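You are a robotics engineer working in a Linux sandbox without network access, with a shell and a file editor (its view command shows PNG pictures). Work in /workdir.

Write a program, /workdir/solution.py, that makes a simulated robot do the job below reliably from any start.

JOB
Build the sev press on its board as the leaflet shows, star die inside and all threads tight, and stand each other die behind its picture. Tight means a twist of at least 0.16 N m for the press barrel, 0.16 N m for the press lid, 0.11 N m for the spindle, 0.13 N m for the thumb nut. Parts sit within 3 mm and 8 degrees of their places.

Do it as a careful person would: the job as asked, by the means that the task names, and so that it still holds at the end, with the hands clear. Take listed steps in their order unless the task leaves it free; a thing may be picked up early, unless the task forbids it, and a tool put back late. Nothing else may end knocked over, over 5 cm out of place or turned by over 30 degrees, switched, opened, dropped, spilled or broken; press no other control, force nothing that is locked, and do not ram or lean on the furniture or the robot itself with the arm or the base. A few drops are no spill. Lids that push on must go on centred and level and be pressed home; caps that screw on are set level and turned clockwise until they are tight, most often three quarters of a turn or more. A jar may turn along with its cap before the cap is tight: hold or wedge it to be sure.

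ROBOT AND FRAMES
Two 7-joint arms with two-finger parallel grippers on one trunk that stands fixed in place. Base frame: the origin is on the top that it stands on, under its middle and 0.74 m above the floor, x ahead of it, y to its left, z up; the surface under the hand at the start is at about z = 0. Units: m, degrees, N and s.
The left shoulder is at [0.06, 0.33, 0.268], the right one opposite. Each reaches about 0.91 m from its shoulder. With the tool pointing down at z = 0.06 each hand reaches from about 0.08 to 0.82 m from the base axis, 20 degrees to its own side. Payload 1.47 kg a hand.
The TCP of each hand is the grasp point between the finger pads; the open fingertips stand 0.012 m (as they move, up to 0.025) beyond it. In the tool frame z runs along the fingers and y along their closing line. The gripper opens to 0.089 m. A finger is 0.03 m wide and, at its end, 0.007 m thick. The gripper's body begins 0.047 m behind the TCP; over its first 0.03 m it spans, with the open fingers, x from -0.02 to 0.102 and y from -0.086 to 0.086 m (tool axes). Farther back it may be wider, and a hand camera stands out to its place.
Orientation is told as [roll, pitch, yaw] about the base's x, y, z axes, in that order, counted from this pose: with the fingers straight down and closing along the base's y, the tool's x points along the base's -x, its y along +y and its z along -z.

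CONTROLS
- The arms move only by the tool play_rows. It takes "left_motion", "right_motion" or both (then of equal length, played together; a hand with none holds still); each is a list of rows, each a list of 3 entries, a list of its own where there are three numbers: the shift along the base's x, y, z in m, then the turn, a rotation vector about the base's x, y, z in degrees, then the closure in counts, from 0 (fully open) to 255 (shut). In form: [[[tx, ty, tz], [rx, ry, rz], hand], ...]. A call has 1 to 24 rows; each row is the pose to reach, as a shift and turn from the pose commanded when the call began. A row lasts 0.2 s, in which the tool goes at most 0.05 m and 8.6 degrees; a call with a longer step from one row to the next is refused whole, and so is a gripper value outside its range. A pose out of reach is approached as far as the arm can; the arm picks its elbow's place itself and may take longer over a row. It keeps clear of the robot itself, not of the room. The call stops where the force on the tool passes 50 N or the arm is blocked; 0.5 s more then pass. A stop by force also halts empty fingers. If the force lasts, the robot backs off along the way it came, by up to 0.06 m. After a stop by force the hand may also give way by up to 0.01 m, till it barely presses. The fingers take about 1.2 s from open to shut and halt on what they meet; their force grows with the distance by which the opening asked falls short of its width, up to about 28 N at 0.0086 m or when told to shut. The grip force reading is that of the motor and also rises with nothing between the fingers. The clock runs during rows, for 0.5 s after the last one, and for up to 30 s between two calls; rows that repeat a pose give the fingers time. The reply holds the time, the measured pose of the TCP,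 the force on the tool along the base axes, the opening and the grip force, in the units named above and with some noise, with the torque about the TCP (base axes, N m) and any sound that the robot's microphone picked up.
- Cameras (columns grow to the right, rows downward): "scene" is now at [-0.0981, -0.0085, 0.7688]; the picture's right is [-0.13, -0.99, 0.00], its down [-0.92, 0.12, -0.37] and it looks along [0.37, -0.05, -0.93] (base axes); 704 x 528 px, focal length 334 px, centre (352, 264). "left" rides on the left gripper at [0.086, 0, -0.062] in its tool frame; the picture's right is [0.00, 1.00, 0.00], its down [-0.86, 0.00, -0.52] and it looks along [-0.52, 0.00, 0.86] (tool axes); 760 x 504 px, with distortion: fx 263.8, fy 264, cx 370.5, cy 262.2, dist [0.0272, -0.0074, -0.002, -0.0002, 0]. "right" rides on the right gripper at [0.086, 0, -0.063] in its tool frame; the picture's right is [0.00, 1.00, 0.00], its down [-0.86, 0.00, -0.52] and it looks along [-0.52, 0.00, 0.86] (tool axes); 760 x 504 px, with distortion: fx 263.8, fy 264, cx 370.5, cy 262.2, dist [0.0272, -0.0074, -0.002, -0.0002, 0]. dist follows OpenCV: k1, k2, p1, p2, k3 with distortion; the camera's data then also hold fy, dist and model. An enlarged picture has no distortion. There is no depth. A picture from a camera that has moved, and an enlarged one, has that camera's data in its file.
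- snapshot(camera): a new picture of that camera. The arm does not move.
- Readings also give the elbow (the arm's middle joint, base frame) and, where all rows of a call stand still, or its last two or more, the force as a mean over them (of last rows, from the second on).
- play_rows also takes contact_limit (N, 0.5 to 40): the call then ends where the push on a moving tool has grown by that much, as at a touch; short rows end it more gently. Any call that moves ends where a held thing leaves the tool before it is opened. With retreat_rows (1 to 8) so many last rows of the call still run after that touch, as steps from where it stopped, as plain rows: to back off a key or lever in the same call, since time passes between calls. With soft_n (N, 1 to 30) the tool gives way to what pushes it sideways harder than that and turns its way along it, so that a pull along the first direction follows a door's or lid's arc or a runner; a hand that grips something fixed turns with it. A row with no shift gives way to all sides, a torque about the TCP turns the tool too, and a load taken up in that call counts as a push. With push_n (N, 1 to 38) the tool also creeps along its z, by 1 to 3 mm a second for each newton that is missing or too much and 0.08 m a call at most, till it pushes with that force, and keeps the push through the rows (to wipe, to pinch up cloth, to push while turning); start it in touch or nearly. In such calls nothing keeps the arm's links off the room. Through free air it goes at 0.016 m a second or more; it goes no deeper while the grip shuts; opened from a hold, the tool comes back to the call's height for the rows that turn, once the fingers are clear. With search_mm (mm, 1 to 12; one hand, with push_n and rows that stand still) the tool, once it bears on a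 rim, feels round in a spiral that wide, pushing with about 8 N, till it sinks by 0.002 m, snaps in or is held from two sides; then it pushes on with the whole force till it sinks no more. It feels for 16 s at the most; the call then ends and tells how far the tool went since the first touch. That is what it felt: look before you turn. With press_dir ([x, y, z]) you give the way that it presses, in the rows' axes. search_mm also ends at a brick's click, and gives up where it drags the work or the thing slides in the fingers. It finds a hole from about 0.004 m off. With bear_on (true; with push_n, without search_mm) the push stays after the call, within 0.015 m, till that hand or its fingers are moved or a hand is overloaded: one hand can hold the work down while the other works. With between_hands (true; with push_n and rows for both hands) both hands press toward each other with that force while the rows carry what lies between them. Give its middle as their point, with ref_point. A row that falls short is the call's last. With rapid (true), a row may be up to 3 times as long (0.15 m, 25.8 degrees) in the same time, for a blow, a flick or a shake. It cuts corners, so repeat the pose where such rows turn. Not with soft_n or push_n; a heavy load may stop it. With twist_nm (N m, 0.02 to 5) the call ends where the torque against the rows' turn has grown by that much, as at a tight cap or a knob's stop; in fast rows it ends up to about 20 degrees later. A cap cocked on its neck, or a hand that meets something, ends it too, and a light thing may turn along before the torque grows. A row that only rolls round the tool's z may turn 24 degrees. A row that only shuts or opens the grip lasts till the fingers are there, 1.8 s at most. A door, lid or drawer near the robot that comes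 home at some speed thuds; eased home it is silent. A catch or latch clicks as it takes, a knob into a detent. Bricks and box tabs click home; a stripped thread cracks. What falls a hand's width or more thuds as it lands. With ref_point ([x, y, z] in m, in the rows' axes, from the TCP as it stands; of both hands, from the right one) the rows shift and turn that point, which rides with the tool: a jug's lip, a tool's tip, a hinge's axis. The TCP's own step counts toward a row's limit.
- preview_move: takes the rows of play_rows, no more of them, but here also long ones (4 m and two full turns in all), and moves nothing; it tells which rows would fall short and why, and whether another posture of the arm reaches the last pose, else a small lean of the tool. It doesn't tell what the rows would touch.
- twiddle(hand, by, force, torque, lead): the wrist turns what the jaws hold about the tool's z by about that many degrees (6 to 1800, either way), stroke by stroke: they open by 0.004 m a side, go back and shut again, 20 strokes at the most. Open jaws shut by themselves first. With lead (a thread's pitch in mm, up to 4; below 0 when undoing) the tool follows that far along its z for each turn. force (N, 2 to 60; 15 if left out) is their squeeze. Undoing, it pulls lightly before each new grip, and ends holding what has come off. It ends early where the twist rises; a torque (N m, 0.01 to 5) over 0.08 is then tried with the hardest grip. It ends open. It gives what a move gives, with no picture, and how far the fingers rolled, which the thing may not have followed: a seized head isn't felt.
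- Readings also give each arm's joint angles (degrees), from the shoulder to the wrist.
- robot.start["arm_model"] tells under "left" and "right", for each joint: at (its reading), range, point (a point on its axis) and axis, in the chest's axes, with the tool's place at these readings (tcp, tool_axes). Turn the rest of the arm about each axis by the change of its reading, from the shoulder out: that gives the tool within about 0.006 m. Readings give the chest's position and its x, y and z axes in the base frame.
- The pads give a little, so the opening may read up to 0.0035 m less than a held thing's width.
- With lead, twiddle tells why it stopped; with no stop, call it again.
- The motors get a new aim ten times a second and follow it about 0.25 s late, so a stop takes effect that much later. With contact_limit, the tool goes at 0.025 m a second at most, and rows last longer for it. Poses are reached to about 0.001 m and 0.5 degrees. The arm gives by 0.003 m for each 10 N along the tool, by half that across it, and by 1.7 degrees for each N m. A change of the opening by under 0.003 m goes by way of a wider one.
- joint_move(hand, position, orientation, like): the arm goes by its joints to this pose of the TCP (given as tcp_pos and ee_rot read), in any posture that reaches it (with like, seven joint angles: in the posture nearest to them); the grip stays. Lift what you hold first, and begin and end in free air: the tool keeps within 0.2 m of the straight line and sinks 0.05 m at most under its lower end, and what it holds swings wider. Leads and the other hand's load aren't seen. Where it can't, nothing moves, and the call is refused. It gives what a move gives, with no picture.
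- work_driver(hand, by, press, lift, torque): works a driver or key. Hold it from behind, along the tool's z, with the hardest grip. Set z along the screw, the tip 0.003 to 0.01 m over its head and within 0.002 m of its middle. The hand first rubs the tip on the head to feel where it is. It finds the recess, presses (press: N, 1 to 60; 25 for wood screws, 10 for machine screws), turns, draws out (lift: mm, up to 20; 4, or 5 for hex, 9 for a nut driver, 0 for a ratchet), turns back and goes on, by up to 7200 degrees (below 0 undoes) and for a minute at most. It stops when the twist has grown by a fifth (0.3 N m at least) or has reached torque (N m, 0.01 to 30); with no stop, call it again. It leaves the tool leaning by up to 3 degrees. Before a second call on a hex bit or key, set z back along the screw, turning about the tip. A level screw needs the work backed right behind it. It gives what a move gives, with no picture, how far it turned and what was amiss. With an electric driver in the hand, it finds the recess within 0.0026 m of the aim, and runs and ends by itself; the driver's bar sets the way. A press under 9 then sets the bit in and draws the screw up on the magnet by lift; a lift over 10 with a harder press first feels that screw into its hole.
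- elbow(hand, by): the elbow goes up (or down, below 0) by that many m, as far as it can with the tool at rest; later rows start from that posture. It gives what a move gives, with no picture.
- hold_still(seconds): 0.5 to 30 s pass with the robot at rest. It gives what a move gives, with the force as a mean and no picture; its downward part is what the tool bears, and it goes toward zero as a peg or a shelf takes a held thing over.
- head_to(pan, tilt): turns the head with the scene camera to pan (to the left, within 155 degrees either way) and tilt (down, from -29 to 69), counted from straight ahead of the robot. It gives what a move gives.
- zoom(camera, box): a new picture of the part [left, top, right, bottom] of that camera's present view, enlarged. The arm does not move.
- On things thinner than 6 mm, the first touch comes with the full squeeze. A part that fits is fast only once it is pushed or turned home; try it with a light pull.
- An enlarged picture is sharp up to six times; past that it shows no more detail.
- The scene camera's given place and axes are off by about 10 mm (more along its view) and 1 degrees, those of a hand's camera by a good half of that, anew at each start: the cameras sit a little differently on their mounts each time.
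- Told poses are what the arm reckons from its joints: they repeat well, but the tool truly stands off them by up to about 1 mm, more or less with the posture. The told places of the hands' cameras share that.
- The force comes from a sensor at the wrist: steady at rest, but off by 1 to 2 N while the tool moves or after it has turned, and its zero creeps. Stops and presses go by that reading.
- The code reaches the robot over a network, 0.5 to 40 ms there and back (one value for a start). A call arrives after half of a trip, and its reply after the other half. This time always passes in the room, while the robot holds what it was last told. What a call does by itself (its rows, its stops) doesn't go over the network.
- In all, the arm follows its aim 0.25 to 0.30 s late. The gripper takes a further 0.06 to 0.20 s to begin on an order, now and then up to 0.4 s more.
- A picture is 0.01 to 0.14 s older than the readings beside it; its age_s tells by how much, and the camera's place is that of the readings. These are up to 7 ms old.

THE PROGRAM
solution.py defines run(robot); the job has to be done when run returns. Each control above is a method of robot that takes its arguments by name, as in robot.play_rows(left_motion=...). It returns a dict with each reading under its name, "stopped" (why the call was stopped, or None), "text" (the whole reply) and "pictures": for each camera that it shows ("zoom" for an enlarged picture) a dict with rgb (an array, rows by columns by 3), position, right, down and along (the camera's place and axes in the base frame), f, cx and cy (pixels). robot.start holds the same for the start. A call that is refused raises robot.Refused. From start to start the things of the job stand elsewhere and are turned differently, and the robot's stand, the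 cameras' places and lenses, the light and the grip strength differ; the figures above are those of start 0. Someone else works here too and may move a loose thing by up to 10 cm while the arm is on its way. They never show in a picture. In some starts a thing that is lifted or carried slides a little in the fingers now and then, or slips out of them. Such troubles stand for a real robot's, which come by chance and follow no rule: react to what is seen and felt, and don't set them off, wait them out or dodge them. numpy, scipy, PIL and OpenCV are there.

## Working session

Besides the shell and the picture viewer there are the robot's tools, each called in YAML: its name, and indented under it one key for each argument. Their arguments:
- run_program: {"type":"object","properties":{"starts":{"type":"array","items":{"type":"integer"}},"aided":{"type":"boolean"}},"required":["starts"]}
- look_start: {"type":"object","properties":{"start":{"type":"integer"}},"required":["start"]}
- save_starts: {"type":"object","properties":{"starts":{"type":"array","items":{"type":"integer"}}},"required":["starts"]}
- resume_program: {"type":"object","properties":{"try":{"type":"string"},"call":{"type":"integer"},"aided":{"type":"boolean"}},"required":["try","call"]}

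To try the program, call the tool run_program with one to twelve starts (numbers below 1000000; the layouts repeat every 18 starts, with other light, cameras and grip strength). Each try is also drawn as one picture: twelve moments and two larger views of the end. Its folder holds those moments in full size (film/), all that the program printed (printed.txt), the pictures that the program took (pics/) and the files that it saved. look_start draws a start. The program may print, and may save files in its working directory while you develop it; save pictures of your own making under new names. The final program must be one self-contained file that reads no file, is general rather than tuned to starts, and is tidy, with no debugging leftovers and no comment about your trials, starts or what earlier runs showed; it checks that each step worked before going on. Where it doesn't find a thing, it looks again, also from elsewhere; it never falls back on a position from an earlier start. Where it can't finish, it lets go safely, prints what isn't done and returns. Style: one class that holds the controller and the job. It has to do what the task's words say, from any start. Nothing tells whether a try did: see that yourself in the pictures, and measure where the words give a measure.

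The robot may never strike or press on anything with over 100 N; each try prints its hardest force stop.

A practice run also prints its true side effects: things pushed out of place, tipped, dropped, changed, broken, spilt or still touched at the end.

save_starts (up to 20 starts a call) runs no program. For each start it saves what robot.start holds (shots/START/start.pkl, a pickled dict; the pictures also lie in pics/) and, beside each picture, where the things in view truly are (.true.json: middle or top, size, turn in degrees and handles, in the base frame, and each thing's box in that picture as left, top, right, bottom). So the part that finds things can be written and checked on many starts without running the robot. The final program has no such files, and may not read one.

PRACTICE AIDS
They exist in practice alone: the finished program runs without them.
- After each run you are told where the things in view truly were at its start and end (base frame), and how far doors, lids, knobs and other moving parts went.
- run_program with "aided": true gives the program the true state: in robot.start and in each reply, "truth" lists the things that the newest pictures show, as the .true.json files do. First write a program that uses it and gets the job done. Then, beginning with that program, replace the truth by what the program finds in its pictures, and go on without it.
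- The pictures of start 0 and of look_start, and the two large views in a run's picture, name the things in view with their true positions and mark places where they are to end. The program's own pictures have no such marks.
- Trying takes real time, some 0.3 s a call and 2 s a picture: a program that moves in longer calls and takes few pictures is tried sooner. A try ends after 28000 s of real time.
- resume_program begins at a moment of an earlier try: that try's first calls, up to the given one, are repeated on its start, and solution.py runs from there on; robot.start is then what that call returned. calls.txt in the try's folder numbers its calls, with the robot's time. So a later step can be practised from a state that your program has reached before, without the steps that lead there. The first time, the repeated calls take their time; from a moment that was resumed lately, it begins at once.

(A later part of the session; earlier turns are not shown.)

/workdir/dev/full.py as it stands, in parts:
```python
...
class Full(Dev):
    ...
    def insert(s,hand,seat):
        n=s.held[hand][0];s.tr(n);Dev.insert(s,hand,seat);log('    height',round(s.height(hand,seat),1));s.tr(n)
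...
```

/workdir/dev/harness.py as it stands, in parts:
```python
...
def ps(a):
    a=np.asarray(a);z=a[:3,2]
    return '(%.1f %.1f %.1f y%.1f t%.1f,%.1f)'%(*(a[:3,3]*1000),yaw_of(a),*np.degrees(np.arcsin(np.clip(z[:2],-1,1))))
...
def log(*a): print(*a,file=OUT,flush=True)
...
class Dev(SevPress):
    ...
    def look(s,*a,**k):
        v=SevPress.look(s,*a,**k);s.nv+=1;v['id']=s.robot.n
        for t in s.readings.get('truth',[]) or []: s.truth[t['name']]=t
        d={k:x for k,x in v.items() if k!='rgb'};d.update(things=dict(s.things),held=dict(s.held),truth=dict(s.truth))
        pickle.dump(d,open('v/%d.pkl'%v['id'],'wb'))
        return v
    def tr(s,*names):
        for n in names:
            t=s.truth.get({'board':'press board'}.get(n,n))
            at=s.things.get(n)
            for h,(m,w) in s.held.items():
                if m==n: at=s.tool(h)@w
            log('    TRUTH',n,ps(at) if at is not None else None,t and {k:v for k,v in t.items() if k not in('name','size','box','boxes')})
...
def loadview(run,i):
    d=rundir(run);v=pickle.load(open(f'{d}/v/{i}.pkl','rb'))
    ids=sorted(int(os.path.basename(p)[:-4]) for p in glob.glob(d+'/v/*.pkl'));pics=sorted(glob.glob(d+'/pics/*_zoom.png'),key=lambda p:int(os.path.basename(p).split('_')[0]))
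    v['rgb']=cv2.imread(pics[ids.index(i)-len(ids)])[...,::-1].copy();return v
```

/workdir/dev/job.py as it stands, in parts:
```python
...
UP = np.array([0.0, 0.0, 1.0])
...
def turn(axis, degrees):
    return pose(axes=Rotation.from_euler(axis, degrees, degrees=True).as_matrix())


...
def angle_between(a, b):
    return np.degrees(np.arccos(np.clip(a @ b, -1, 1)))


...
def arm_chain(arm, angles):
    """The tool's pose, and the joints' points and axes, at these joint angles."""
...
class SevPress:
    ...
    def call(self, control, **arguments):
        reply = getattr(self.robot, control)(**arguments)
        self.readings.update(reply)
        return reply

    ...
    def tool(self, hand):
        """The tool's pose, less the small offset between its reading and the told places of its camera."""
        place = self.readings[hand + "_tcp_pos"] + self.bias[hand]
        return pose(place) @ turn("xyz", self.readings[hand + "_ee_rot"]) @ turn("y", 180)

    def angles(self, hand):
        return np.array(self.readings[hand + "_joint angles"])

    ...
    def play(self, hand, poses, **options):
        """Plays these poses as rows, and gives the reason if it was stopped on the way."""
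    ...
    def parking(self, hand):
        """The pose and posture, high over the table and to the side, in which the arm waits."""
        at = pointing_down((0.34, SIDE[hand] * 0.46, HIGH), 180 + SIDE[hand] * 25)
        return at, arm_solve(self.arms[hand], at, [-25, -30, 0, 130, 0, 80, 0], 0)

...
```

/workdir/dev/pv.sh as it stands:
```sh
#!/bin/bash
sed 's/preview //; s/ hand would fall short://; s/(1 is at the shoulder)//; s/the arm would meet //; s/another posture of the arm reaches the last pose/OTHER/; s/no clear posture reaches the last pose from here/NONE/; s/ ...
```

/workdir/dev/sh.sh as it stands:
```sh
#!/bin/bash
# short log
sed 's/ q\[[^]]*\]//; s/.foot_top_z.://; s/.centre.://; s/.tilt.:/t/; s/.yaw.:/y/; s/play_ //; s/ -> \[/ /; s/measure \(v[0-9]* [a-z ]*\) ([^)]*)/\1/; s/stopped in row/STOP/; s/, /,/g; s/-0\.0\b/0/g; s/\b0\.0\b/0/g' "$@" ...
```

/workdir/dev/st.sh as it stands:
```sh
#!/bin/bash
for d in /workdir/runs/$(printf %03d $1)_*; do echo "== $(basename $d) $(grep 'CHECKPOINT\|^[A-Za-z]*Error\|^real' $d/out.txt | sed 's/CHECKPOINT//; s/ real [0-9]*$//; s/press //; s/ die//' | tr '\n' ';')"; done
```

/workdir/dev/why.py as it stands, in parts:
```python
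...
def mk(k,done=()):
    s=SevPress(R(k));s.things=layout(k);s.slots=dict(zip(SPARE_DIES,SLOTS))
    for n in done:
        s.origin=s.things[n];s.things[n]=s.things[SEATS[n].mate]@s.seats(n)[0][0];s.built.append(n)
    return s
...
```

```bash
cd /workdir; dev/st.sh 24; grep -A12 TROUBLE runs/024_*/out.txt | grep 'TROUBLE\|TRUTH' | dev/sh.sh | cut -c6-
```

```text
== 024_start0  56 prepared; 97 coarse;RuntimeError: can't reach the place of the three hole; 118 failed;real 296;
== 024_start1  48 prepared; 76 coarse; 104 three hole; 128 fine; 152 ribbon; 180 ring; 213 star; 273 barrel; 300 piston; 336 lid; 376 spindle; 406 cross handle; 457 thumb nut;real 989;
== 024_start11  53 prepared; 81 coarse; 105 three hole; 133 fine; 157 ribbon; 186 ring; 215 star; 253 barrel; 280 piston; 314 lid; 360 spindle; 386 cross handle; 435 thumb nut;real 913;
== 024_start12  50 prepared; 74 coarse;RuntimeError: the three hole doesn't go in; 118 failed;real 315;
== 024_start13  48 prepared; 75 coarse; 99 three hole; 124 fine; 150 ribbon;RuntimeError: can't reach the place of the ring; 180 failed;real 341;
== 024_start14  50 prepared; 83 coarse; 110 three hole; 134 fine; 162 ribbon; 190 ring; 221 star; 258 barrel; 289 piston; 326 lid; 378 spindle; 404 cross handle; 455 thumb nut;real 946;
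== 024_start2  59 prepared; 87 coarse; 111 three hole; 147 fine; 174 ribbon; 202 ring; 236 star; 272 barrel; 347 piston; 381 lid; 421 spindle; 452 cross handle; 492 thumb nut;real 1000;
== 024_start4  51 prepared; 75 coarse; 99 three hole; 123 fine; 133 trouble;LookupError: the ribbon slipped out of the fingers; 138 failed;real 293;
== 024_start7  50 prepared; 78 coarse; 102 three hole; 130 fine; 154 ribbon; 182 ring;RuntimeError: can't reach the place of the star; 212 failed;real 356;
== 024_start9  53 prepared; 81 coarse; 107 three hole; 135 fine; 145 trouble;LookupError: the ribbon slipped out of the fingers; 150 failed;real 293;
024_start4/out.txt:TROUBLE ribbon die the ribbon die slipped out of the fingers
024_start4/out.txt-    TRUTH ribbon die (477.0 -146.4 58.6 y82.5 t82.5,-7.5) { [0.476,-0.147,0.029],y -98.0,t 16, [-0.002,0.061]}
024_start9/out.txt:TROUBLE ribbon die the ribbon die slipped out of the fingers
024_start9/out.txt-    TRUTH ribbon die (382.6 -165.6 60.0 y78.6 t78.6,-11.4) { [0.383,-0.166,0.029],y -100.0,t 17, [-0.002,0.061]}
```

```bash
cd /workdir; for s in 4 9; do grep -B13 -A6 TROUBLE runs/024_start$s/out.txt | W=190 dev/sh.sh; echo; done
```

```text
 > fit ribbon die
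  > take ribbon die
   > hover ribbon die
  #124 t177.4 r2  p[342.8,34.6,104.0] r[0.2,0.5,-97.1] F[0.02,0.14,-0.06] Tz-0.01 w20.0/0
  #126 t180.3 r12  p[476.8,-147.5,139.8] r[-0.1,-0.1,-97.0] F[0.16,-0.01,-0.04] Tz0.0 w20.0/0
   < hover [right (0 0 24.5 y0.0 t0,89.9)]
   = v127 die holder (388.4 -135.0 -0.4 y82.8 t0.1,0.2) 1]
  #128 t182.2 r6  p[477.8,-147.0,86.8] r[-0.1,-0.1,-97.0] F[0.1,0.18,-0.24] Tz0.0 w20.0/0.1
   = v129 die holder (388.1 -135.2 -0.5 y82.8 t0.1,0.2) 1]
  #130 t183.6 r4  p[477.2,-147.1,82.1] r[0.2,0,-97.5] F[0.01,0.18,0.1] Tz0.0 w20.0/0.1
  #131 t186.0 r9 {'contact_limit': 6} p[477.0,-147.3,52.9] r[0.2,0,-97.5] F[0.07,-0.11,-0.01] Tz0.0 w20.0/0
  #132 t187.6 r2  p[477.0,-147.3,52.9] r[0.2,0,-97.5] F[-0.05,-0.11,0.05] Tz0.0 w3.2/24.7
  #133 t189.1 r5  p[477.1,-147.3,82.9] r[-0.1,-0.1,-97.5] F[-0.29,-0.28,-0.07] Tz-0.01 w0.0/23.3
TROUBLE ribbon die the ribbon die slipped out of the fingers
CHECKPOINT 133 trouble real 282
  #134 t191.1 hold_ r {'seconds': 1.5} p[477.0,-147.3,82.8] r[-0.1,-0.1,-97.5] F[-0.13,-0.13,-0.23] Tz-0.01 w0.0/22.8
  #135 t193.7 r2  p[477.0,-147.2,82.6] r[-0.1,-0.1,-97.4] F[-0.1,-0.12,-0.22] Tz0.0 w88.8/0
  #136 t195.4 r6  p[477.4,-147.2,163.1] r[-0.1,-0.1,-97.5] F[-0.39,-0.04,0.14] Tz0.0 w88.8/0.2
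    TRUTH ribbon die (477.0 -146.4 58.6 y82.5 t82.5,-7.5) { [0.476,-0.147,0.029],y -98.0,t 16, [-0.002,0.061]}
Traceback (most recent call last):

 > fit ribbon die
  > take ribbon die
   > hover ribbon die
  #136 t194.3 r2  p[377.2,44.1,104.1] r[0,0.5,-90.2] F[0.02,-0.06,0.03] Tz0.01 w20.0/0.2
  #138 t197.5 r12  p[382.1,-165.5,140.5] r[0,-0.1,-101.5] F[0.01,-0.21,0.02] Tz0.0 w20.0/0.1
   < hover [right (0 0 24.5 y0 t0,89.9)]
   = v139 die holder (294.5 -147.4 0.6 y78.7 t0.1,0.1) 1]
  #140 t199.4 r6  p[381.6,-165.1,88.1] r[0,-0.1,-101.5] F[0.23,0.02,-0.06] Tz0.0 w20.0/0
   = v141 die holder (294.7 -147.6 0.6 y78.7 t0.1,0.1) 1]
  #142 t200.8 r4  p[383.1,-165.9,83.9] r[0.1,-0.1,-101.0] F[0.11,0.07,0.05] Tz0.0 w20.0/0
  #143 t203.2 r9 {'contact_limit': 6} p[382.8,-165.7,53.9] r[0,-0.1,-101.4] F[-0.01,-0.07,-0.06] Tz-0.01 w20.0/0
  #144 t204.8 r2  p[382.8,-165.3,54.0] r[-0.1,0.1,-101.4] F[-0.18,-0.09,0.09] Tz0.01 w3.2/24.8
  #145 t206.3 r5  p[382.3,-165.6,84.3] r[-0.1,0.2,-101.4] F[-0.2,-0.1,0.07] Tz0.0 w0.0/23.3
TROUBLE ribbon die the ribbon die slipped out of the fingers
CHECKPOINT 145 trouble real 284
  #146 t208.4 hold_ r {'seconds': 1.5} p[382.2,-165.7,84.1] r[-0.1,0.1,-101.4] F[-0.07,-0.13,-0.04] Tz-0.01 w0.0/22.7
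  #147 t210.5 r2  p[382.2,-165.6,84.0] r[-0.1,0.1,-101.4] F[-0.11,-0.14,-0.01] Tz-0.01 w88.7/0.2
  #148 t212.3 r6  p[382.8,-165.7,164.3] r[-0.1,0.2,-101.4] F[-0.3,-0.12,0.31] Tz-0.01 w88.7/0.1
    TRUTH ribbon die (382.6 -165.6 60.0 y78.6 t78.6,-11.4) { [0.383,-0.166,0.029],y -100.0,t 17, [-0.002,0.061]}
Traceback (most recent call last):
```

```bash
cd /workdir && for s in 0 7 13; do n=$(grep -n Traceback runs/024_start$s/out.txt | head -1 | cut -d: -f1); sed -n "$((n-9)),$((n-1))p" runs/024_start$s/out.txt | dev/pv.sh | sed 's/ F\[.*q\[/ q[/' | cut -c1-200; echo; done; n=$(grep -n '> take three' runs/024_start12/out.txt | cut -d: -f1); sed -n "$n,+75p" runs/024_start12/out.txt | W=200 dev/sh.sh
```

```text
  < take right
    TRUTH three hole die (243.2 -308.5 58.3 y89.6 t89.5,-0.4) {'centre': [0.242, -0.31, 0.059], 'yaw': -90.0, 'tilt': 0, 'foot_top_z': [0.034, 0.084]}
  > bring right
  #112 right row 5, 6 (row 5: joint 5, 7 at its end ; short by 0.018 m and 145.0d; OTHER)
  #114 t200.7 play_ r9  p[307.5, -301.7, 350.8] r[-0.1, 0.0, -90.4] q[77, -28, -46, 114, 161, -87, 126]
  #115 joint_move REFUSED it found no way there; nothing moved
  #116 joint_move REFUSED it found no way there; nothing moved
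  #117 joint_move REFUSED it found no way there; nothing moved
  #118 joint_move REFUSED it found no way there; nothing moved

  #204 joint_move REFUSED it found no way there; nothing moved
  #205 joint_move REFUSED it found no way there; nothing moved
  #206 joint_move REFUSED it found no way there; nothing moved
  #207 joint_move REFUSED it found no way there; nothing moved
  #208 joint_move REFUSED it found no way there; nothing moved
  #209 joint_move REFUSED it found no way there; nothing moved
  #210 joint_move REFUSED it found no way there; nothing moved
  #211 joint_move REFUSED it found no way there; nothing moved
  #212 joint_move REFUSED it found no way there; nothing moved

    TRUTH die ring (151.6 212.7 29.6 y-25.0 t-0.0,0.0) {'centre': [0.152, 0.213, 0.04], 'yaw': -25.0, 'tilt': 0, 'foot_top_z': [0.03, 0.05]}
  > bring left
  #174 t253.6 play_ l11  p[213.8, 132.9, 350.4] r[-0.3, 0.0, 155.2] q[123, -27, -46, 113, 160, -87, -123]
  #175 joint_move REFUSED it found no way there; nothing moved
  #176 joint_move REFUSED it found no way there; nothing moved
  #177 joint_move REFUSED it found no way there; nothing moved
  #178 joint_move REFUSED it found no way there; nothing moved
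  #179 joint_move REFUSED it found no way there; nothing moved
  #180 joint_move REFUSED it found no way there; nothing moved

  > take three hole die
   > hover three hole die
  #75 t122.5 r2  p[380.6,-118.8,104.6] r[0.1,0.4,-88.3] F[0.28,0.05,-0.22] Tz0.01 w20.0/0.1
  #77 t124.7 r8  p[371.0,-258.3,139.8] r[0.1,0.1,-89.1] F[0.13,-0.3,0.02] Tz0.0 w20.0/0
   < hover [right (0 0 24.5 y0.0 t0.0,89.9)]
   = v78 die holder (400.6 -257.8 0.2 y91.0 t-0.1,0.2) 1]
  #79 t126.6 r6  p[370.4,-258.3,87.8] r[0.1,0.1,-89.1] F[0.17,-0.29,-0.16] Tz0.0 w20.0/0
   = v80 die holder (400.7 -258.1 0 y91.0 t-0.1,0.2) 1]
  #81 t128.3 r5  p[371.0,-259.5,82.8] r[0.1,0.1,-89.1] F[-0.21,-0.08,-0.23] Tz0.0 w20.0/0.1
  #82 t130.6 r9 {'contact_limit': 6} p[370.6,-258.6,53.6] r[-0.2,-0.2,-88.9] F[0.17,0.33,0.17] Tz0.0 w20.0/0.1
  #83 t132.2 r2  p[370.6,-258.6,53.5] r[-0.2,-0.2,-88.9] F[0.35,0.11,0.13] Tz0.0 w3.3/25.0
  #84 t133.7 r5  p[370.2,-258.5,83.6] r[-0.2,-0.2,-88.9] F[0.01,0.03,-0.18] Tz0.0 w3.0/25.0
  < take right
    TRUTH three hole die (370.0 -258.4 59.4 y91.1 t88.9,1.1) { [0.37,-0.259,0.039],y -89.0,t 0, [0.013,0.064]}
  > bring right
  #87 t136.8 r12  p[323.4,-119.1,98.8] r[-0.2,0.2,-88.4] F[0.13,0.09,-0.57] Tz0.0 w3.0/25.0
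   = v88 board (337.9 -26.8 -0.2 y-88.4 t0.0,0) 1]
  < bring (92.0 -17.0 35.3 y180.0 t0.0,90.0)
    TRUTH three hole die (323.2 -118.9 74.6 y91.6 t88.4,1.6) { [0.323,-0.119,0.054],y -88.0,t 1, [0.028,0.08]}
  > insert right (92.0 -17.0 35.3 y180.0 t0.0,90.0)
  #90 t138.8 r6 {'contact_limit': 8} p[323.8,-119.7,85.5] r[-0.2,0.2,-88.5] F[-0.16,0.3,-0.19] Tz0.0 w3.0/24.8
   = v92 board (338.0 -26.8 0 y-88.4 t0.0,0) 1]
  #93 t140.2 r5 {'contact_limit': 8} p[324.6,-119.5,80.0] r[-0.2,0.2,-88.5] F[-0.2,-0.4,0.6] Tz0.01 w3.0/25.4 STOP 3 (right hand): the force on the tool changed by as much as was asked; the commanded 
  #94 t141.3 r15 {'contact_limit': 4} p[324.9,-119.3,80.0] r[-0.2,0.2,-88.4] F[-0.3,0.1,0.2] Tz-0.01 w3.0/25.5 STOP 3 (right hand): the force on the tool changed by as much as was asked; the commanded
  #96 t158.5 r3 {'push_n': 6,'search_mm': 2.5,'press_dir': [0,0,-1]} p[324.6,-120.2,79.4] r[0.2,0.7,-88.8] F[-0.42,0.14,5.1] Tz0.01 w3.3/24.8 the right tool went since the first touch: [-0.0008,-0.001
  #98 t159.9 r4  p[322.0,-123.6,85.7] r[-0.2,-0.4,-87.9] F[1.07,-0.06,-0.56] Tz-0.03 w3.3/24.7
  #100 t161.2 r4 {'contact_limit': 8} p[323.3,-119.1,85.8] r[-0.4,0.1,-87.9] F[-0.01,-0.04,-0.43] Tz0.01 w3.3/24.8
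   = v102 board (337.8 -27.2 -0.1 y-88.2 t0.0,0) 1]
  #103 t163.0 r5 {'contact_limit': 8} p[324.5,-119.6,79.2] r[0.2,0,-88.5] F[-1.15,-1.28,5.54] Tz-0.01 w3.0/25.2
  #104 t164.1 r14 {'contact_limit': 4} p[324.8,-119.6,79.2] r[0.1,0.1,-88.5] F[0.1,0,0.6] Tz-0.01 w3.0/24.7 STOP 3 (right hand): the force on the tool changed by as much as was asked; the commanded po
  #106 t181.3 r3 {'push_n': 6,'search_mm': 2.5,'press_dir': [0,0,-1]} p[322.4,-124.8,79.2] r[0.3,0.1,-86.6] F[-0.43,-0.19,5.36] Tz-0.04 w3.3/24.9 the right tool went since the first touch: [-0.0022,-0
  #108 t182.9 r5  p[321.6,-123.6,86.5] r[-0.5,-0.3,-89.1] F[0.8,0.07,-0.37] Tz0.02 w3.3/25.2
  #110 t184.3 r4 {'contact_limit': 8} p[323.7,-119.9,85.9] r[-0.5,-0.4,-88.6] F[0.23,0.07,-0.64] Tz0.0 w3.3/24.9
   = v112 board (338.0 -31.4 -0.2 y-87.7 t0.0,0) 1]
  #113 t186.2 r6 {'contact_limit': 8} p[325.0,-123.9,78.4] r[-0.1,0.1,-87.6] F[-0.75,0.01,2.6] Tz-0.02 w3.3/25.2
  #114 t187.2 r14 {'contact_limit': 4} p[325.5,-124.0,78.4] r[-0.1,0.1,-87.6] F[-0.2,-0.4,0.4] Tz-0.01 w3.3/24.8 STOP 2 (right hand): the force on the tool changed by as much as was asked; the command
  #116 t192.4 r3 {'push_n': 6,'search_mm': 2.5,'press_dir': [0,0,-1]} p[327.1,-125.7,78.3] r[0.1,1.0,-86.8] F[-1.45,-1.31,5.15] Tz-0.02 w3.3/25.0 the right tool went since the first touch: [0.0014,-0.
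  #118 t194.0 r5  p[325.1,-124.3,89.1] r[-0.2,0.1,-87.8] F[0.13,0,-0.45] Tz0.0 w3.3/24.6
Traceback (most recent call last):
  File "solution.py",line 29,in run
    try: s.build()
         ~~~~~~~^^
  File "/workdir/dev/harness.py",line 70,in g
    try: r=f(s,*a,**k)
           ~^^^^^^^^^^
  File "/workdir/dev/job.py",line 1338,in build
    self.fit(name)
    ~~~~~~~~^^^^^^
  File "solution.py",line 15,in fit
    Dev.fit(s,name);break
    ~~~~~~~^^^^^^^^
  File "/workdir/dev/harness.py",line 70,in g
    try: r=f(s,*a,**k)
           ~^^^^^^^^^^
  File "/workdir/dev/job.py",line 1318,in fit
    self.insert(hand,seat)
    ~~~~~~~~~~~^^^^^^^^^^^^
  File "solution.py",line 11,in insert
    n=s.held[hand][0];s.tr(n);Dev.insert(s,hand,seat);log('    height',round(s.height(hand,seat),1));s.tr(n)
                              ~~~~~~~~~~^^^^^^^^^^^^^
  File "/workdir/dev/harness.py",line 70,in g
    try: r=f(s,*a,**k)
           ~^^^^^^^^^^
```

```bash
cd /workdir && cat > dev/off.py <<'EOF'
import sys,re,glob,ast,numpy as np
MID={'die ring':10,'press barrel':47.5,'piston':36.5,'press lid':13.9,'spindle':50,'cross handle':8,'thumb nut':9.8}
for d in sorted(glob.glob('/workdir/runs/%03d_*'%int(sys.argv[1]))):
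    out=[];last=None
    for l in open(d+'/out.txt'):
        if l.startswith('Traceback'): break
        m=re.match(r'\s+TRUTH ([a-z ]+) \((\S+) (\S+) (\S+) y.*?\) (\{.*\})',l)
        if m and m[1]!='board':
            t=ast.literal_eval(m[5]);e=np.array(t['centre'])*1000-[float(m[2]),float(m[3]),float(m[4])+MID.get(m[1],0)]
            if np.abs(e).max()>float(sys.argv[2]) or t['tilt']>3: out.append('%s %s t%d'%(m[1].replace('press ','').replace(' die',''),np.round(e).astype(int).tolist(),t['tilt']))
    print(d[-11:],'; '.join(out).replace(', ',','))
EOF
python dev/off.py 24 2; python dev/off.py 20 2; n=$(grep -n '> take piston' runs/024_start2/out.txt | cut -d: -f1); sed -n "$n,+62p" runs/024_start2/out.txt | grep -v '#.*play_ .[0-9]*  p' | W=150 dev/sh.sh
```

```text
/024_start0 coarse [-1,-3,22] t1
/024_start1 coarse [0,2,25] t0; three hole [1,-1,27] t0; fine [0,0,-3] t0; fine [0,1,20] t0; ribbon [-1,0,26] t0; die ring [-1,2,20] t0; star [0,0,12] t0; barrel [-1,1,21] t1; piston [0,0,90] t0; lid [0,2,20] t0; spindle [0,-1,32] t0; cross handle [-2,1,0] t0; cross handle [0,3,28] t1; thumb nut [0,1,17] t0
024_start11 coarse [-1,0,26] t0; three hole [-1,1,27] t1; fine [0,1,26] t0; ribbon [-1,1,26] t0; die ring [-1,0,21] t0; star [-1,0,12] t0; barrel [0,0,20] t0; piston [-1,0,89] t0; lid [-1,0,19] t0; spindle [1,0,-2] t0; spindle [1,0,28] t0; cross handle [0,2,33] t1; thumb nut [0,1,16] t0
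024_start12 coarse [0,0,26] t0; three hole [0,-1,-20] t0; three hole [0,0,-21] t1
024_start13 coarse [0,0,27] t0; three hole [0,0,27] t0; fine [1,0,27] t0; ribbon [1,0,28] t0
024_start14 coarse [1,0,0] t60; coarse [1,0,24] t60; coarse [0,0,0] t62; three hole [2,0,25] t0; fine [-1,1,26] t0; ribbon [1,0,26] t1; die ring [2,0,20] t0; star [0,-1,11] t0; barrel [1,1,20] t0; piston [1,-1,90] t0; lid [2,0,19] t0; spindle [1,-2,-2] t0; spindle [2,-2,29] t0; cross handle [0,-1,30] t0; thumb nut [2,1,15] t0
/024_start2 coarse [1,1,-4] t1; coarse [0,1,17] t1; three hole [1,2,25] t0; fine [0,0,-6] t2; fine [3,-2,-6] t2; ribbon [2,0,25] t0; die ring [-1,0,20] t0; star [2,1,12] t0; barrel [0,0,19] t0; piston [0,0,89] t0; lid [0,0,19] t0; spindle [1,-1,31] t0; cross handle [-1,2,5] t0; thumb nut [0,0,16] t0
/024_start4 coarse [-1,-2,27] t0; three hole [0,-1,26] t1; fine [-1,-2,27] t0; ribbon [-1,-1,-30] t16
/024_start7 coarse [0,0,25] t1; three hole [0,0,25] t0; fine [-1,-1,25] t0; ribbon [0,0,25] t0; die ring [-1,-1,21] t0
/024_start9 coarse [0,0,-5] t1; coarse [-1,0,17] t1; three hole [-1,0,13] t0; fine [0,-1,25] t1; ribbon [0,0,-31] t17
/020_start0 
/020_start5 coarse [0,0,25] t0; three hole [0,0,25] t0; fine [-1,0,25] t0; ribbon [1,2,13] t0; die ring [-1,1,21] t0; star [-1,0,11] t0; barrel [-1,1,19] t1; piston [2,-1,89] t0; lid [1,0,20] t0; spindle [0,-3,-2] t0; spindle [-1,-5,29] t1
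/020_start6 coarse [0,-1,25] t0; three hole [-1,0,13] t1; fine [-1,-1,25] t0; ribbon [-2,-1,25] t0; die ring [-1,0,20] t0; star [1,1,12] t0
/020_start8 coarse [-1,-1,25] t0; three hole [0,0,26] t0; fine [0,0,27] t1; ribbon [0,-2,27] t0
  > take piston
   > hover piston
  #275 t440.3 joint l  p[339.7,460.4,350.2] r[0.1,0.2,-154.7] F[-0.2,-0.2,0.4] Tz0.0 w63.3/0.1
  #277 preview right hand would fall short: row 4,5,6,7 (row 4: the arm would meet the other arm; short by 0.01 m and 2.0 degrees; no clear posture re
  #278 preview right hand would fall short: row 4,5,6,7 (row 4: the arm would meet the other arm; short by 0.021 m and 2.0 degrees; no clear posture r
  #279 preview right hand would fall short: row 4,5,6,7 (row 4: the arm would meet the other arm; short by 0.007 m and 1.0 degrees; no clear posture r
  #280 preview right hand would fall short: row 5,6,7 (row 5: the arm would meet the other arm; short by 0.135 m and 0 degrees; no clear posture reach
  #281 preview right hand would fall short: row 4,5,6,7 (row 4: the arm would meet the robot's body; short by 0.03 m and 53.0 degrees; no clear postur
  #282 preview right hand would fall short: row 5,6,7 (row 5: the arm would meet the other arm; short by 0.114 m and 0 degrees; no clear posture reach
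  #283 preview right hand would fall short: row 4,5,6,7 (row 4: the arm would meet the other arm; short by 0.018 m and 31.0 degrees; no clear posture 
  #284 preview right hand would fall short: row 4,5,6,7 (row 4: the arm would meet the other arm; short by 0.004 m and 0 degrees; no clear posture rea
  #285 preview right hand would fall short: row 3,4,5,6,7 (row 3: the arm would meet the robot's body; short by 0.018 m and 31.0 degrees; no clear pos
  #286 preview right hand would fall short: row 4,5,6,7 (row 4: the arm would meet the other arm; short by 0.008 m and 1.0 degrees; no clear posture r
  #287 preview right hand would fall short: row 5,6,7,8 (row 5: the arm would meet the other arm; short by 0.01 m and 2.0 degrees; no clear posture re
  #288 preview right hand would fall short: row 5,6,7,8 (row 5: the arm would meet the other arm; short by 0.021 m and 2.0 degrees; no clear posture r
  #289 preview right hand would fall short: row 5,6,7,8 (row 5: the arm would meet the other arm; short by 0.008 m and 1.0 degrees; no clear posture r
  #290 preview right hand would fall short: row 6,7,8 (row 6: the arm would meet the other arm; short by 0.136 m and 0 degrees; no clear posture reach
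  #291 preview right hand would fall short: row 5,6,7,8 (row 5: the arm would meet the robot's body; short by 0.03 m and 53.0 degrees; no clear postur
  #292 preview right hand would fall short: row 6,7,8 (row 6: the arm would meet the other arm; short by 0.115 m and 0 degrees; no clear posture reach
  #293 preview right hand would fall short: row 5,6,7,8 (row 5: the arm would meet the other arm; short by 0.019 m and 32.0 degrees; no clear posture 
  #294 preview right hand would fall short: row 5,6,7,8 (row 5: the arm would meet the other arm; short by 0.004 m and 0 degrees; no clear posture rea
  #295 preview right hand would fall short: row 4,5,6,7,8 (row 4: the arm would meet the robot's body; short by 0.018 m and 31.0 degrees; no clear pos
  #296 preview right hand would fall short: row 5,6,7,8 (row 5: the arm would meet the other arm; short by 0.008 m and 1.0 degrees; no clear posture r
  #297 t454.3 joint l  p[238.9,93.7,349.9] r[0,0,120.1] F[-0.3,0,0] Tz0.0 w63.3/0.1
   < hover [left (0 0 87.0 y-60.0 t0,0.1)]
   = v301 piston (146.8 215.7 -0.5 y0.1 t0,0) 0.8803]
   = v303 piston (142.0 220.5 -0.5 y0.1 t0,0) 0.05983]
   > find_again left piston
    = search [v305] [piston] [[ 0.1468  0.2157 -0.0005] 0.13] -> None
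    > survey [piston]
  #308 t470.2 joint l  p[339.3,460.3,350.2] r[0,-0.1,-154.9] F[-0.3,0.2,0] Tz0.0 w39.2/0
      detect v309 piston [0.8838 (82.8 161.0 0 y-5.8 t-0.1,0)]
      detect v310 piston [0.6896 (82.8 161.0 0 y6.7 t0,-0.1)]
     = search [v309 v310 v311 v312] [piston] -> None
     = search [v309 v310 v311 v312] [] -> None
   > hover piston
  #313 preview right hand would fall short: row 5,6,7 (row 5: the arm would meet the other arm; short by 0.147 m and 0 degrees; no clear posture reach
  #314 preview right hand would fall short: row 4,5,6,7 (row 4: the arm would meet the other arm; short by 0.027 m and 6.0 degrees; no clear posture r
  #315 preview right hand would fall short: row 4,5,6,7 (row 4: the arm would meet the other arm; short by 0.007 m and 1.0 degrees; no clear posture r
  #316 preview right hand would fall short: row 5,6,7 (row 5: the arm would meet the other arm; short by 0.149 m and 1.0 degrees; no clear posture rea
  #317 preview right hand would fall short: row 4,5,6,7 (row 4: the arm would meet the other arm; short by 0.021 m and 2.0 degrees; no clear posture r
  #318 preview right hand would fall short: row 4,5,6,7 (row 4: the arm would meet the robot's body; short by 0.031 m and 57.0 degrees; no clear postu
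  #319 preview right hand would fall short: row 4,5,6,7 (row 4: the arm would meet the robot's body; short by 0.008 m and 0 degrees; no clear posture 
  #320 preview right hand would fall short: row 4,5,6,7 (row 4: the arm would meet the robot's body; short by 0.017 m and 30.0 degrees; no clear postu
  #321 preview right hand would fall short: row 5,6,7 (row 5: the arm would meet the other arm; short by 0.15 m and 0 degrees; no clear posture reache
   < hover [left (0 0 87.0 y-30.0 t-0.1,0.1)]
   = v324 piston (83.1 160.5 -0.3 y-6.2 t-0.1,0) 0.8793]
   = v326 piston (83.3 160.3 -0.6 y-6.1 t-0.1,0) 0.9224]
  #328 t484.1 l6 {'contact_limit': 6} p[83.3,160.1,86.5] r[-0.1,0.2,143.9] F[0,-0.15,-0.09] Tz-0.01 w39.2/0.1
   = v330 piston (83.0 160.7 -0.3 y-6.1 t-0.2,-0.3) 0.8899]
```

```bash
cd /workdir && cat dev/ov.py; ls runs/024_start12/v | sort -n | tr '\n' ' '; python - <<'EOF'
import sys;sys.path.insert(0,'/workdir/dev')
from harness import *
ims=[]
for r,i in (((24,12),61),((24,12),85),((24,12),89),((24,12),95),((24,4),137),((24,9),149)):
    try: v=loadview(r,i)
    except Exception as e: print(i,e);continue
    ims.append(cv2.resize(v['rgb'],(570,378)))
while len(ims)<6: ims.append(ims[0]*0)
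cv2.imwrite('pics/o.png',np.vstack([np.hstack(ims[:3]),np.hstack(ims[3:])])[...,::-1])
EOF
```

```text
import sys,re;sys.path.insert(0,'/workdir/dev')
from harness import *
def occ(v,name):
    sol=COLUMNS+MAST+v['hands']
    for n,at in v['things'].items():
        if n!=name: sol+=placed(at,MODELS[n]['solids'])
    for h,(n,w) in v['held'].items():
        if n!=name and 'tool' in v: sol+=placed(v['tool']@w,MODELS[n]['solids'])
    return sol
def draw(v,items,gamma=0.8):
    im=(255*(v['rgb']/255.)**gamma).astype(np.uint8).copy()
    for name,at in items:
        e=moved(at,visible_edges(v,MODELS[name],at,occ(v,name)))
        if not len(e): continue
        gap,_=match_edges(v,e,1.6*tolerance(v,at[:3,3]));ok=np.abs(np.nan_to_num(gap,nan=99))<tolerance(v,at[:3,3])
        for p,o in zip(project(v,e[:,:3]),ok): cv2.circle(im,(int(p[0]*16),int(p[1]*16)),28,(0,255,0) if o else (255,0,255),-1,cv2.LINE_AA,4)
    cv2.putText(im,str(v['id']),(5,25),0,0.9,(255,255,0),2)
    return im
def sheet(ims,out='pics/o.png',cols=3,w=506):
    ims=[cv2.resize(i,(w,w*2//3),interpolation=cv2.INTER_AREA) for i in ims]
    ims+=[np.zeros_like(ims[0])]*(-len(ims)%cols)
    cv2.imwrite('/workdir/'+out,np.vstack([np.hstack(ims[i:i+cols]) for i in range(0,len(ims),cols)])[...,::-1])
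def parse(t):
    x,y,z,yaw,tx,ty=map(float,re.findall(r'-?[\d.]+',t))
    return shift(x*MM,y*MM,z*MM)@turn('y',tx)@turn('x',-ty)@turn('z',yaw)
def results(run):
    R={}
    for l in open(rundir(run)+'/out.txt'):
        m=re.search(r'= measure v(\d+) ([a-z ]+) \(.*-> \[(\(.*?\))',l)
        if m: R.setdefault(int(m[1]),{})[m[2]]=parse(m[3])
    return R
if __name__=='__main__':
    run=eval(sys.argv[1]);R=results(run)
    ids=list(map(int,sys.argv[2:]))
    sheet([draw(loadview(run,i),R.get(i,{}).items()) for i in ids],cols=2 if len(ids)<=4 else 3,w=700 if len(ids)<=4 else 506)
7.pkl 8.pkl 9.pkl 10.pkl 11.pkl 15.pkl 18.pkl 21.pkl 27.pkl 30.pkl 33.pkl 37.pkl 38.pkl 39.pkl 40.pkl 41.pkl 42.pkl 45.pkl 46.pkl 49.pkl 50.pkl 54.pkl 56.pkl 61.pkl 64.pkl 65.pkl 67.pkl 68.pkl 73.pkl 74.pkl 78.pkl 80.pkl 85.pkl 88.pkl 89.pkl 91.pkl 92.pkl 95.pkl 97.pkl 99.pkl 101.pkl 102.pkl 105.pkl 107.pkl 109.pkl 111.pkl 112.pkl 115.pkl 117.pkl 120.pkl 121.pkl 122.pkl 
```

View /workdir/pics/o.png

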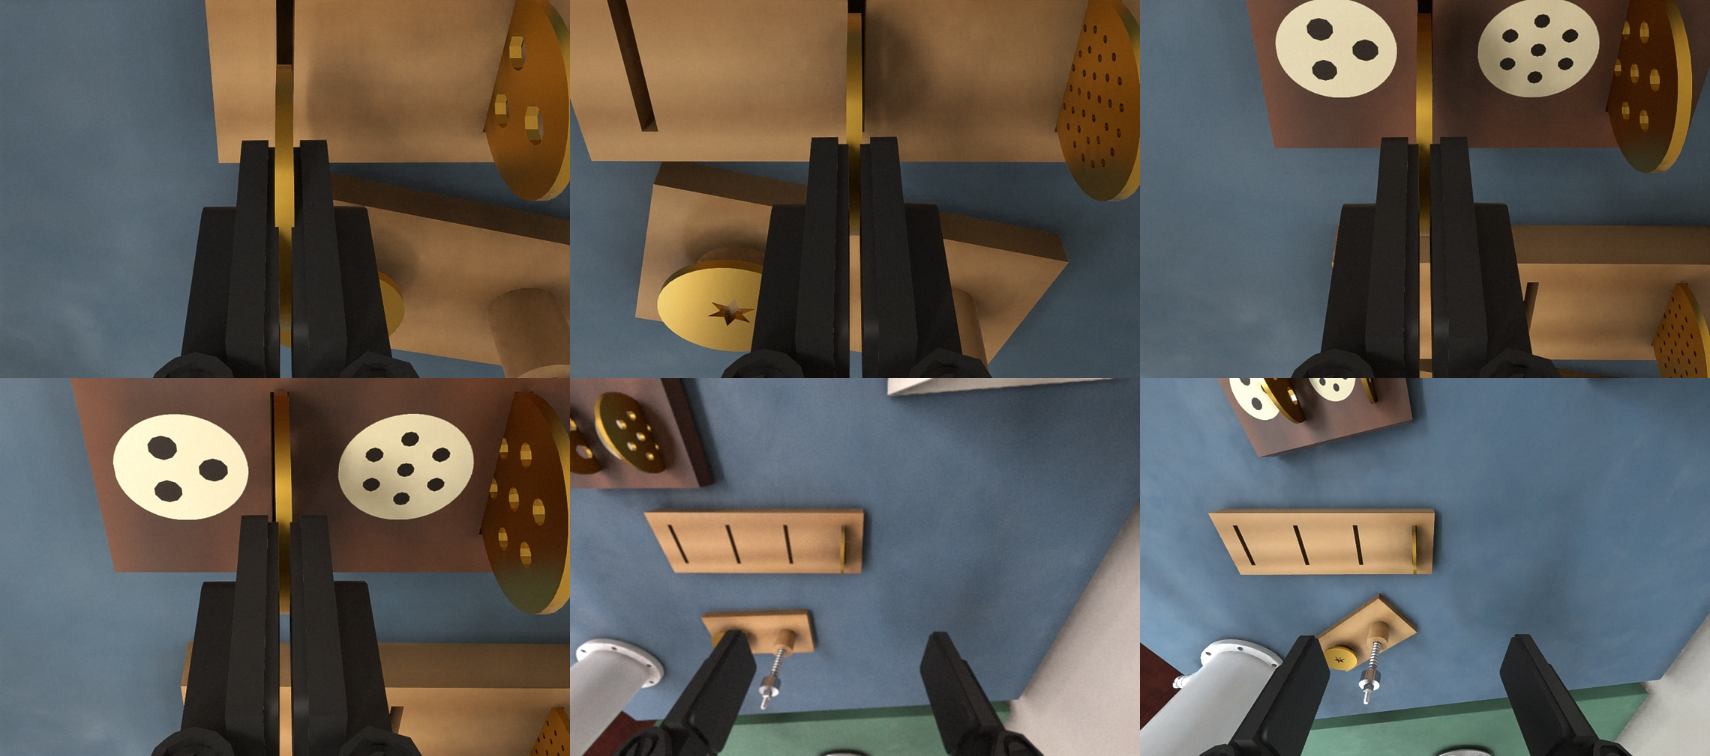

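```bash
cd /workdir
tail -3 runs/024_start13/calls.txt; grep '^174' runs/024_start13/calls.txt
cat > solution.py <<'EOF'
import sys; sys.path.insert(0,'/workdir/dev')
from harness import *
def jm(s,h,q,tag):
    at=arm_chain(s.arms[h],np.array(q,float))[0];log(tag,np.round(q).tolist(),ps(at))
    try: s.call('joint_move',hand=h,position=at[:3,3].tolist(),like=list(map(float,q)),orientation=Rotation.from_matrix((at@turn('y',180))[:3,:3]).as_euler('xyz',degrees=True).tolist());s.aim[h]=s.tool(h);return True
    except s.robot.Refused: return False
@guarded
def run(robot):
    s=Dev(robot,((24,13),150));s.robot.n=174;s.readings.update(robot.start);h='left'
    q0=s.angles(h);qp=s.parking(h)[1]
    for n in (2,3,4,6):
        ok=[jm(s,h,q0+(qp-q0)*k/n,f'n{n} k{k}') for k in (1,)]
        if ok[0]:
            for k in range(2,n+1): jm(s,h,q0+(qp-q0)*k/n,f'n{n} k{k}')
            break
    s.look('scene');s.tr('die ring')
EOF
python - <<'EOF'
import sys;sys.path.insert(0,'/workdir/dev')
from why import *
s=mk(13);h='left';q0=np.array([123,-27,-46,113,160,-87,-123.]);qp=s.parking(h)[1]
for k in np.linspace(0,1,9): print(ps(arm_chain(s.arms[h],q0+(qp-q0)*k)[0]), angle_between(arm_chain(s.arms[h],q0+(qp-q0)*k)[0][:3,2],-UP).round())
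EOF
```

```text
176 256.1 s zoom
177 256.2 s zoom
178 256.2 s zoom
174 253.6 s play_rows
(215.2 132.6 352.5 y-24.5 t0.9,0.5) 1.0
(365.5 121.2 365.5 y1.8 t27.5,-12.9) 31.0
(492.5 151.7 440.9 y29.9 t52.7,-17.8) 58.0
(557.7 192.4 537.3 y53.2 t65.8,-21.5) 79.0
(568.2 214.8 600.5 y57.9 t61.2,-28.8) 88.0
(554.3 227.0 593.9 y34.4 t53.1,-35.3) 81.0
(527.2 265.8 519.8 y6.6 t43.7,-31.3) 60.0
(464.5 352.7 419.3 y6.0 t26.6,-15.8) 32.0
(340.0 460.0 350.0 y25.0 t-0.0,0.0) 0.0
```

resume_program:
  try: "024_start13"
  call: 174
  aided: true

```text
start 13: the program ran to its end; ended at 256 s after 5 calls; force stops 0; side effects: sev ring is still touched; picture: runs/025_start13/film.png
truly, at the start (base frame, m): press board middle [0.299, -0.092, 0.012], turned -95.0 degrees; die ring middle [0.152, 0.213, 0.01], turned -25.0 degrees; fine die middle [0.324, -0.297, 0.029], turned -93.0 degrees; coarse die middle [0.204, -0.29, 0.029], turned -93.0 degrees; ribbon die middle [0.384, -0.301, 0.029], turned -93.0 degrees; three hole die middle [0.264, -0.294, 0.029], turned -93.0 degrees; star die middle [0.308, -0.429, 0.026], turned -82.0 degrees; piston middle [0.307, 0.245, 0.037], turned 142.0 degrees; cross handle middle [0.584, 0.229, 0.008], turned 155.0 degrees; press barrel middle [0.451, -0.093, 0.048], turned 123.0 degrees; press lid middle [0.275, 0.13, 0.014], turned 136.0 degrees; spindle middle [0.387, -0.417, 0.062], turned -82.0 degrees; thumb nut middle [0.466, 0.024, 0.01], turned 22.0 degrees; sev press leaflet middle [0.617, -0.112, 0.133], turned -95.0 degrees; parts holder middle [0.347, -0.423, 0.02], turned -82.0 degrees; die holder middle [0.294, -0.296, 0.009], turned -93.0 degrees
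truly, at the end (base frame, m): press board middle [0.299, -0.092, 0.012], turned -95.0 degrees; die ring middle [0.56, 0.174, 0.499], turned 47.0 degrees; fine die middle [0.337, -0.12, 0.035], turned 84.0 degrees; coarse die middle [0.331, -0.188, 0.035], turned -95.0 degrees; ribbon die middle [0.28, -0.116, 0.035], turned 85.0 degrees; three hole die middle [0.274, -0.182, 0.035], turned -95.0 degrees; star die middle [0.308, -0.429, 0.026], turned -82.0 degrees; piston middle [0.307, 0.245, 0.037], turned 142.0 degrees; cross handle middle [0.584, 0.229, 0.008], turned 155.0 degrees; press barrel middle [0.451, -0.093, 0.048], turned 123.0 degrees; press lid middle [0.275, 0.13, 0.014], turned 136.0 degrees; spindle middle [0.387, -0.417, 0.062], turned -82.0 degrees; thumb nut middle [0.466, 0.024, 0.01], turned 22.0 degrees; parts holder middle [0.347, -0.423, 0.02], turned -82.0 degrees; die holder middle [0.294, -0.296, 0.009], turned -93.0 degrees
```

```bash
cd /workdir && cat runs/025_*/out.txt | cut -c1-220
```

```text
n2 k1 [49.0, -30.0, -23.0, 120.0, 80.0, -0.0, -62.0] (567.7 215.3 599.4 y57.7 t61.1,-28.9)
  #175 joint_move REFUSED it found no way there; nothing moved
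n3 k1 [74.0, -29.0, -31.0, 118.0, 107.0, -29.0, -82.0] (542.6 180.3 504.1 y46.6 t63.4,-20.2)
  #176 t255.6 joint l  p[542.3, 180.3, 504.1] r[62.2, 51.8, -133.4] F[-0.3, -0.2, -1.7] Tz0.05 w59.3/27.7 q[74, -29, -31, 118, 107, -29, -82]
n3 k2 [24.0, -31.0, -15.0, 122.0, 53.0, 28.0, -41.0] (546.6 235.3 575.0 y22.7 t50.3,-35.6)
  #177 joint_move REFUSED it found no way there; nothing moved
n3 k3 [-25.0, -33.0, 0.0, 127.0, 0.0, 86.0, 0.0] (340.0 460.0 350.0 y25.0 t-0.0,0.0)
  #178 joint_move REFUSED it found no way there; nothing moved
    TRUTH die ring (154.7 214.1 0.0 y-25.9 t0.0,0.1) {'centre': [0.56, 0.174, 0.499], 'yaw': 47.0, 'tilt': 74, 'foot_top_z': [0.453, 0.544]}
real 122
```

```bash
cd /workdir && cat > solution.py <<'EOF'
import sys; sys.path.insert(0,'/workdir/dev')
from harness import *
def jm(s,h,q,tag):
    at=arm_chain(s.arms[h],np.array(q,float))[0];log(tag,np.round(q).tolist(),ps(at))
    try: s.call('joint_move',hand=h,position=at[:3,3].tolist(),like=list(map(float,q)),orientation=Rotation.from_matrix((at@turn('y',180))[:3,:3]).as_euler('xyz',degrees=True).tolist());s.aim[h]=s.tool(h);return True
    except s.robot.Refused: return False
@guarded
def run(robot):
    s=Dev(robot,((24,13),150));s.robot.n=174;s.readings.update(robot.start);h='left';s.closure[h]=255
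    q0=s.angles(h);qp=s.parking(h)[1]
    mid=(q0+qp)/2;mid[5]=0;e=np.eye(7)[5]
    jm(s,h,q0+(qp-q0)/3,'a');jm(s,h,mid-15*e,'b')
    if not jm(s,h,mid+15*e,'c'):
        s.play(h,[arm_chain(s.arms[h],mid+k*e)[0] for k in (-10,-5,0,5,10,15,15,15)])
    if not jm(s,h,qp,'park'):
        jm(s,h,q0+(qp-q0)*2/3,'d');jm(s,h,qp,'park')
    s.look('scene');s.tr('die ring')
EOF
```

```text
(no output)
```

resume_program:
  try: "024_start13"
  call: 174
  aided: true

```text
start 13: the program ran to its end; ended at 261 s after 5 calls; force stops 0; side effects: sev ring is still touched; picture: runs/026_start13/film.png
truly, at the start (base frame, m): press board middle [0.299, -0.092, 0.012], turned -95.0 degrees; die ring middle [0.152, 0.213, 0.01], turned -25.0 degrees; fine die middle [0.324, -0.297, 0.029], turned -93.0 degrees; coarse die middle [0.204, -0.29, 0.029], turned -93.0 degrees; ribbon die middle [0.384, -0.301, 0.029], turned -93.0 degrees; three hole die middle [0.264, -0.294, 0.029], turned -93.0 degrees; star die middle [0.308, -0.429, 0.026], turned -82.0 degrees; piston middle [0.307, 0.245, 0.037], turned 142.0 degrees; cross handle middle [0.584, 0.229, 0.008], turned 155.0 degrees; press barrel middle [0.451, -0.093, 0.048], turned 123.0 degrees; press lid middle [0.275, 0.13, 0.014], turned 136.0 degrees; spindle middle [0.387, -0.417, 0.062], turned -82.0 degrees; thumb nut middle [0.466, 0.024, 0.01], turned 22.0 degrees; sev press leaflet middle [0.617, -0.112, 0.133], turned -95.0 degrees; parts holder middle [0.347, -0.423, 0.02], turned -82.0 degrees; die holder middle [0.294, -0.296, 0.009], turned -93.0 degrees
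truly, at the end (base frame, m): press board middle [0.299, -0.092, 0.012], turned -95.0 degrees; die ring middle [0.34, 0.46, 0.33], turned 25.0 degrees; fine die middle [0.337, -0.12, 0.035], turned 84.0 degrees; coarse die middle [0.331, -0.188, 0.035], turned -95.0 degrees; ribbon die middle [0.28, -0.116, 0.035], turned 85.0 degrees; three hole die middle [0.274, -0.182, 0.035], turned -95.0 degrees; star die middle [0.308, -0.429, 0.026], turned -82.0 degrees; piston middle [0.307, 0.245, 0.037], turned 142.0 degrees; cross handle middle [0.584, 0.229, 0.008], turned 155.0 degrees; press barrel middle [0.451, -0.093, 0.048], turned 123.0 degrees; press lid middle [0.275, 0.13, 0.014], turned 136.0 degrees; spindle middle [0.387, -0.417, 0.062], turned -82.0 degrees; thumb nut middle [0.466, 0.024, 0.01], turned 22.0 degrees; parts holder middle [0.347, -0.423, 0.02], turned -82.0 degrees; die holder middle [0.294, -0.296, 0.009], turned -93.0 degrees
```

```bash
cd /workdir && cat runs/026_*/out.txt | cut -c1-220
```

```text
a [74.0, -29.0, -31.0, 118.0, 107.0, -29.0, -82.0] (542.6 180.3 504.1 y46.6 t63.4,-20.2)
  #175 t255.6 joint l  p[542.5, 180.2, 504.1] r[62.5, 52.0, -133.6] F[-0.2, 0.1, -1.4] Tz0.01 w59.3/27.7 q[74, -30, -31, 118, 106, -29, -82]
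b [49.0, -30.0, -23.0, 120.0, 80.0, -15.0, -62.0] (572.7 280.9 598.8 y71.7 t75.6,-14.2)
  #176 t256.9 joint l  p[572.6, 281.0, 599.4] r[85.4, 60.5, -108.1] F[0.0, -0.1, -1.5] Tz0.02 w59.3/27.3 q[47, -30, -22, 121, 77, -14, -57]
c [49.0, -30.0, -23.0, 120.0, 80.0, 15.0, -62.0] (544.8 150.2 600.9 y43.2 t45.7,-44.2)
  #177 t258.3 joint l  p[544.8, 150.5, 601.1] r[87.4, 59.5, -136.3] F[0.1, 0.0, -1.1] Tz0.0 w59.3/27.6 q[49, -30, -23, 120, 81, 15, -62]
park [-25.0, -33.0, 0.0, 127.0, 0.0, 86.0, 0.0] (340.0 460.0 350.0 y25.0 t-0.0,0.0)
  #178 t261.0 joint l  p[339.5, 460.0, 350.0] r[0.2, -0.1, -155.0] F[0.1, 0.1, -1.2] Tz0.01 w59.3/27.2 q[-24, -33, -1, 127, 0, 86, 0]
    TRUTH die ring (154.7 214.1 0.0 y-25.9 t0.0,0.1) {'centre': [0.34, 0.46, 0.33], 'yaw': 25.0, 'tilt': 0, 'foot_top_z': [0.32, 0.341]}
real 9
```

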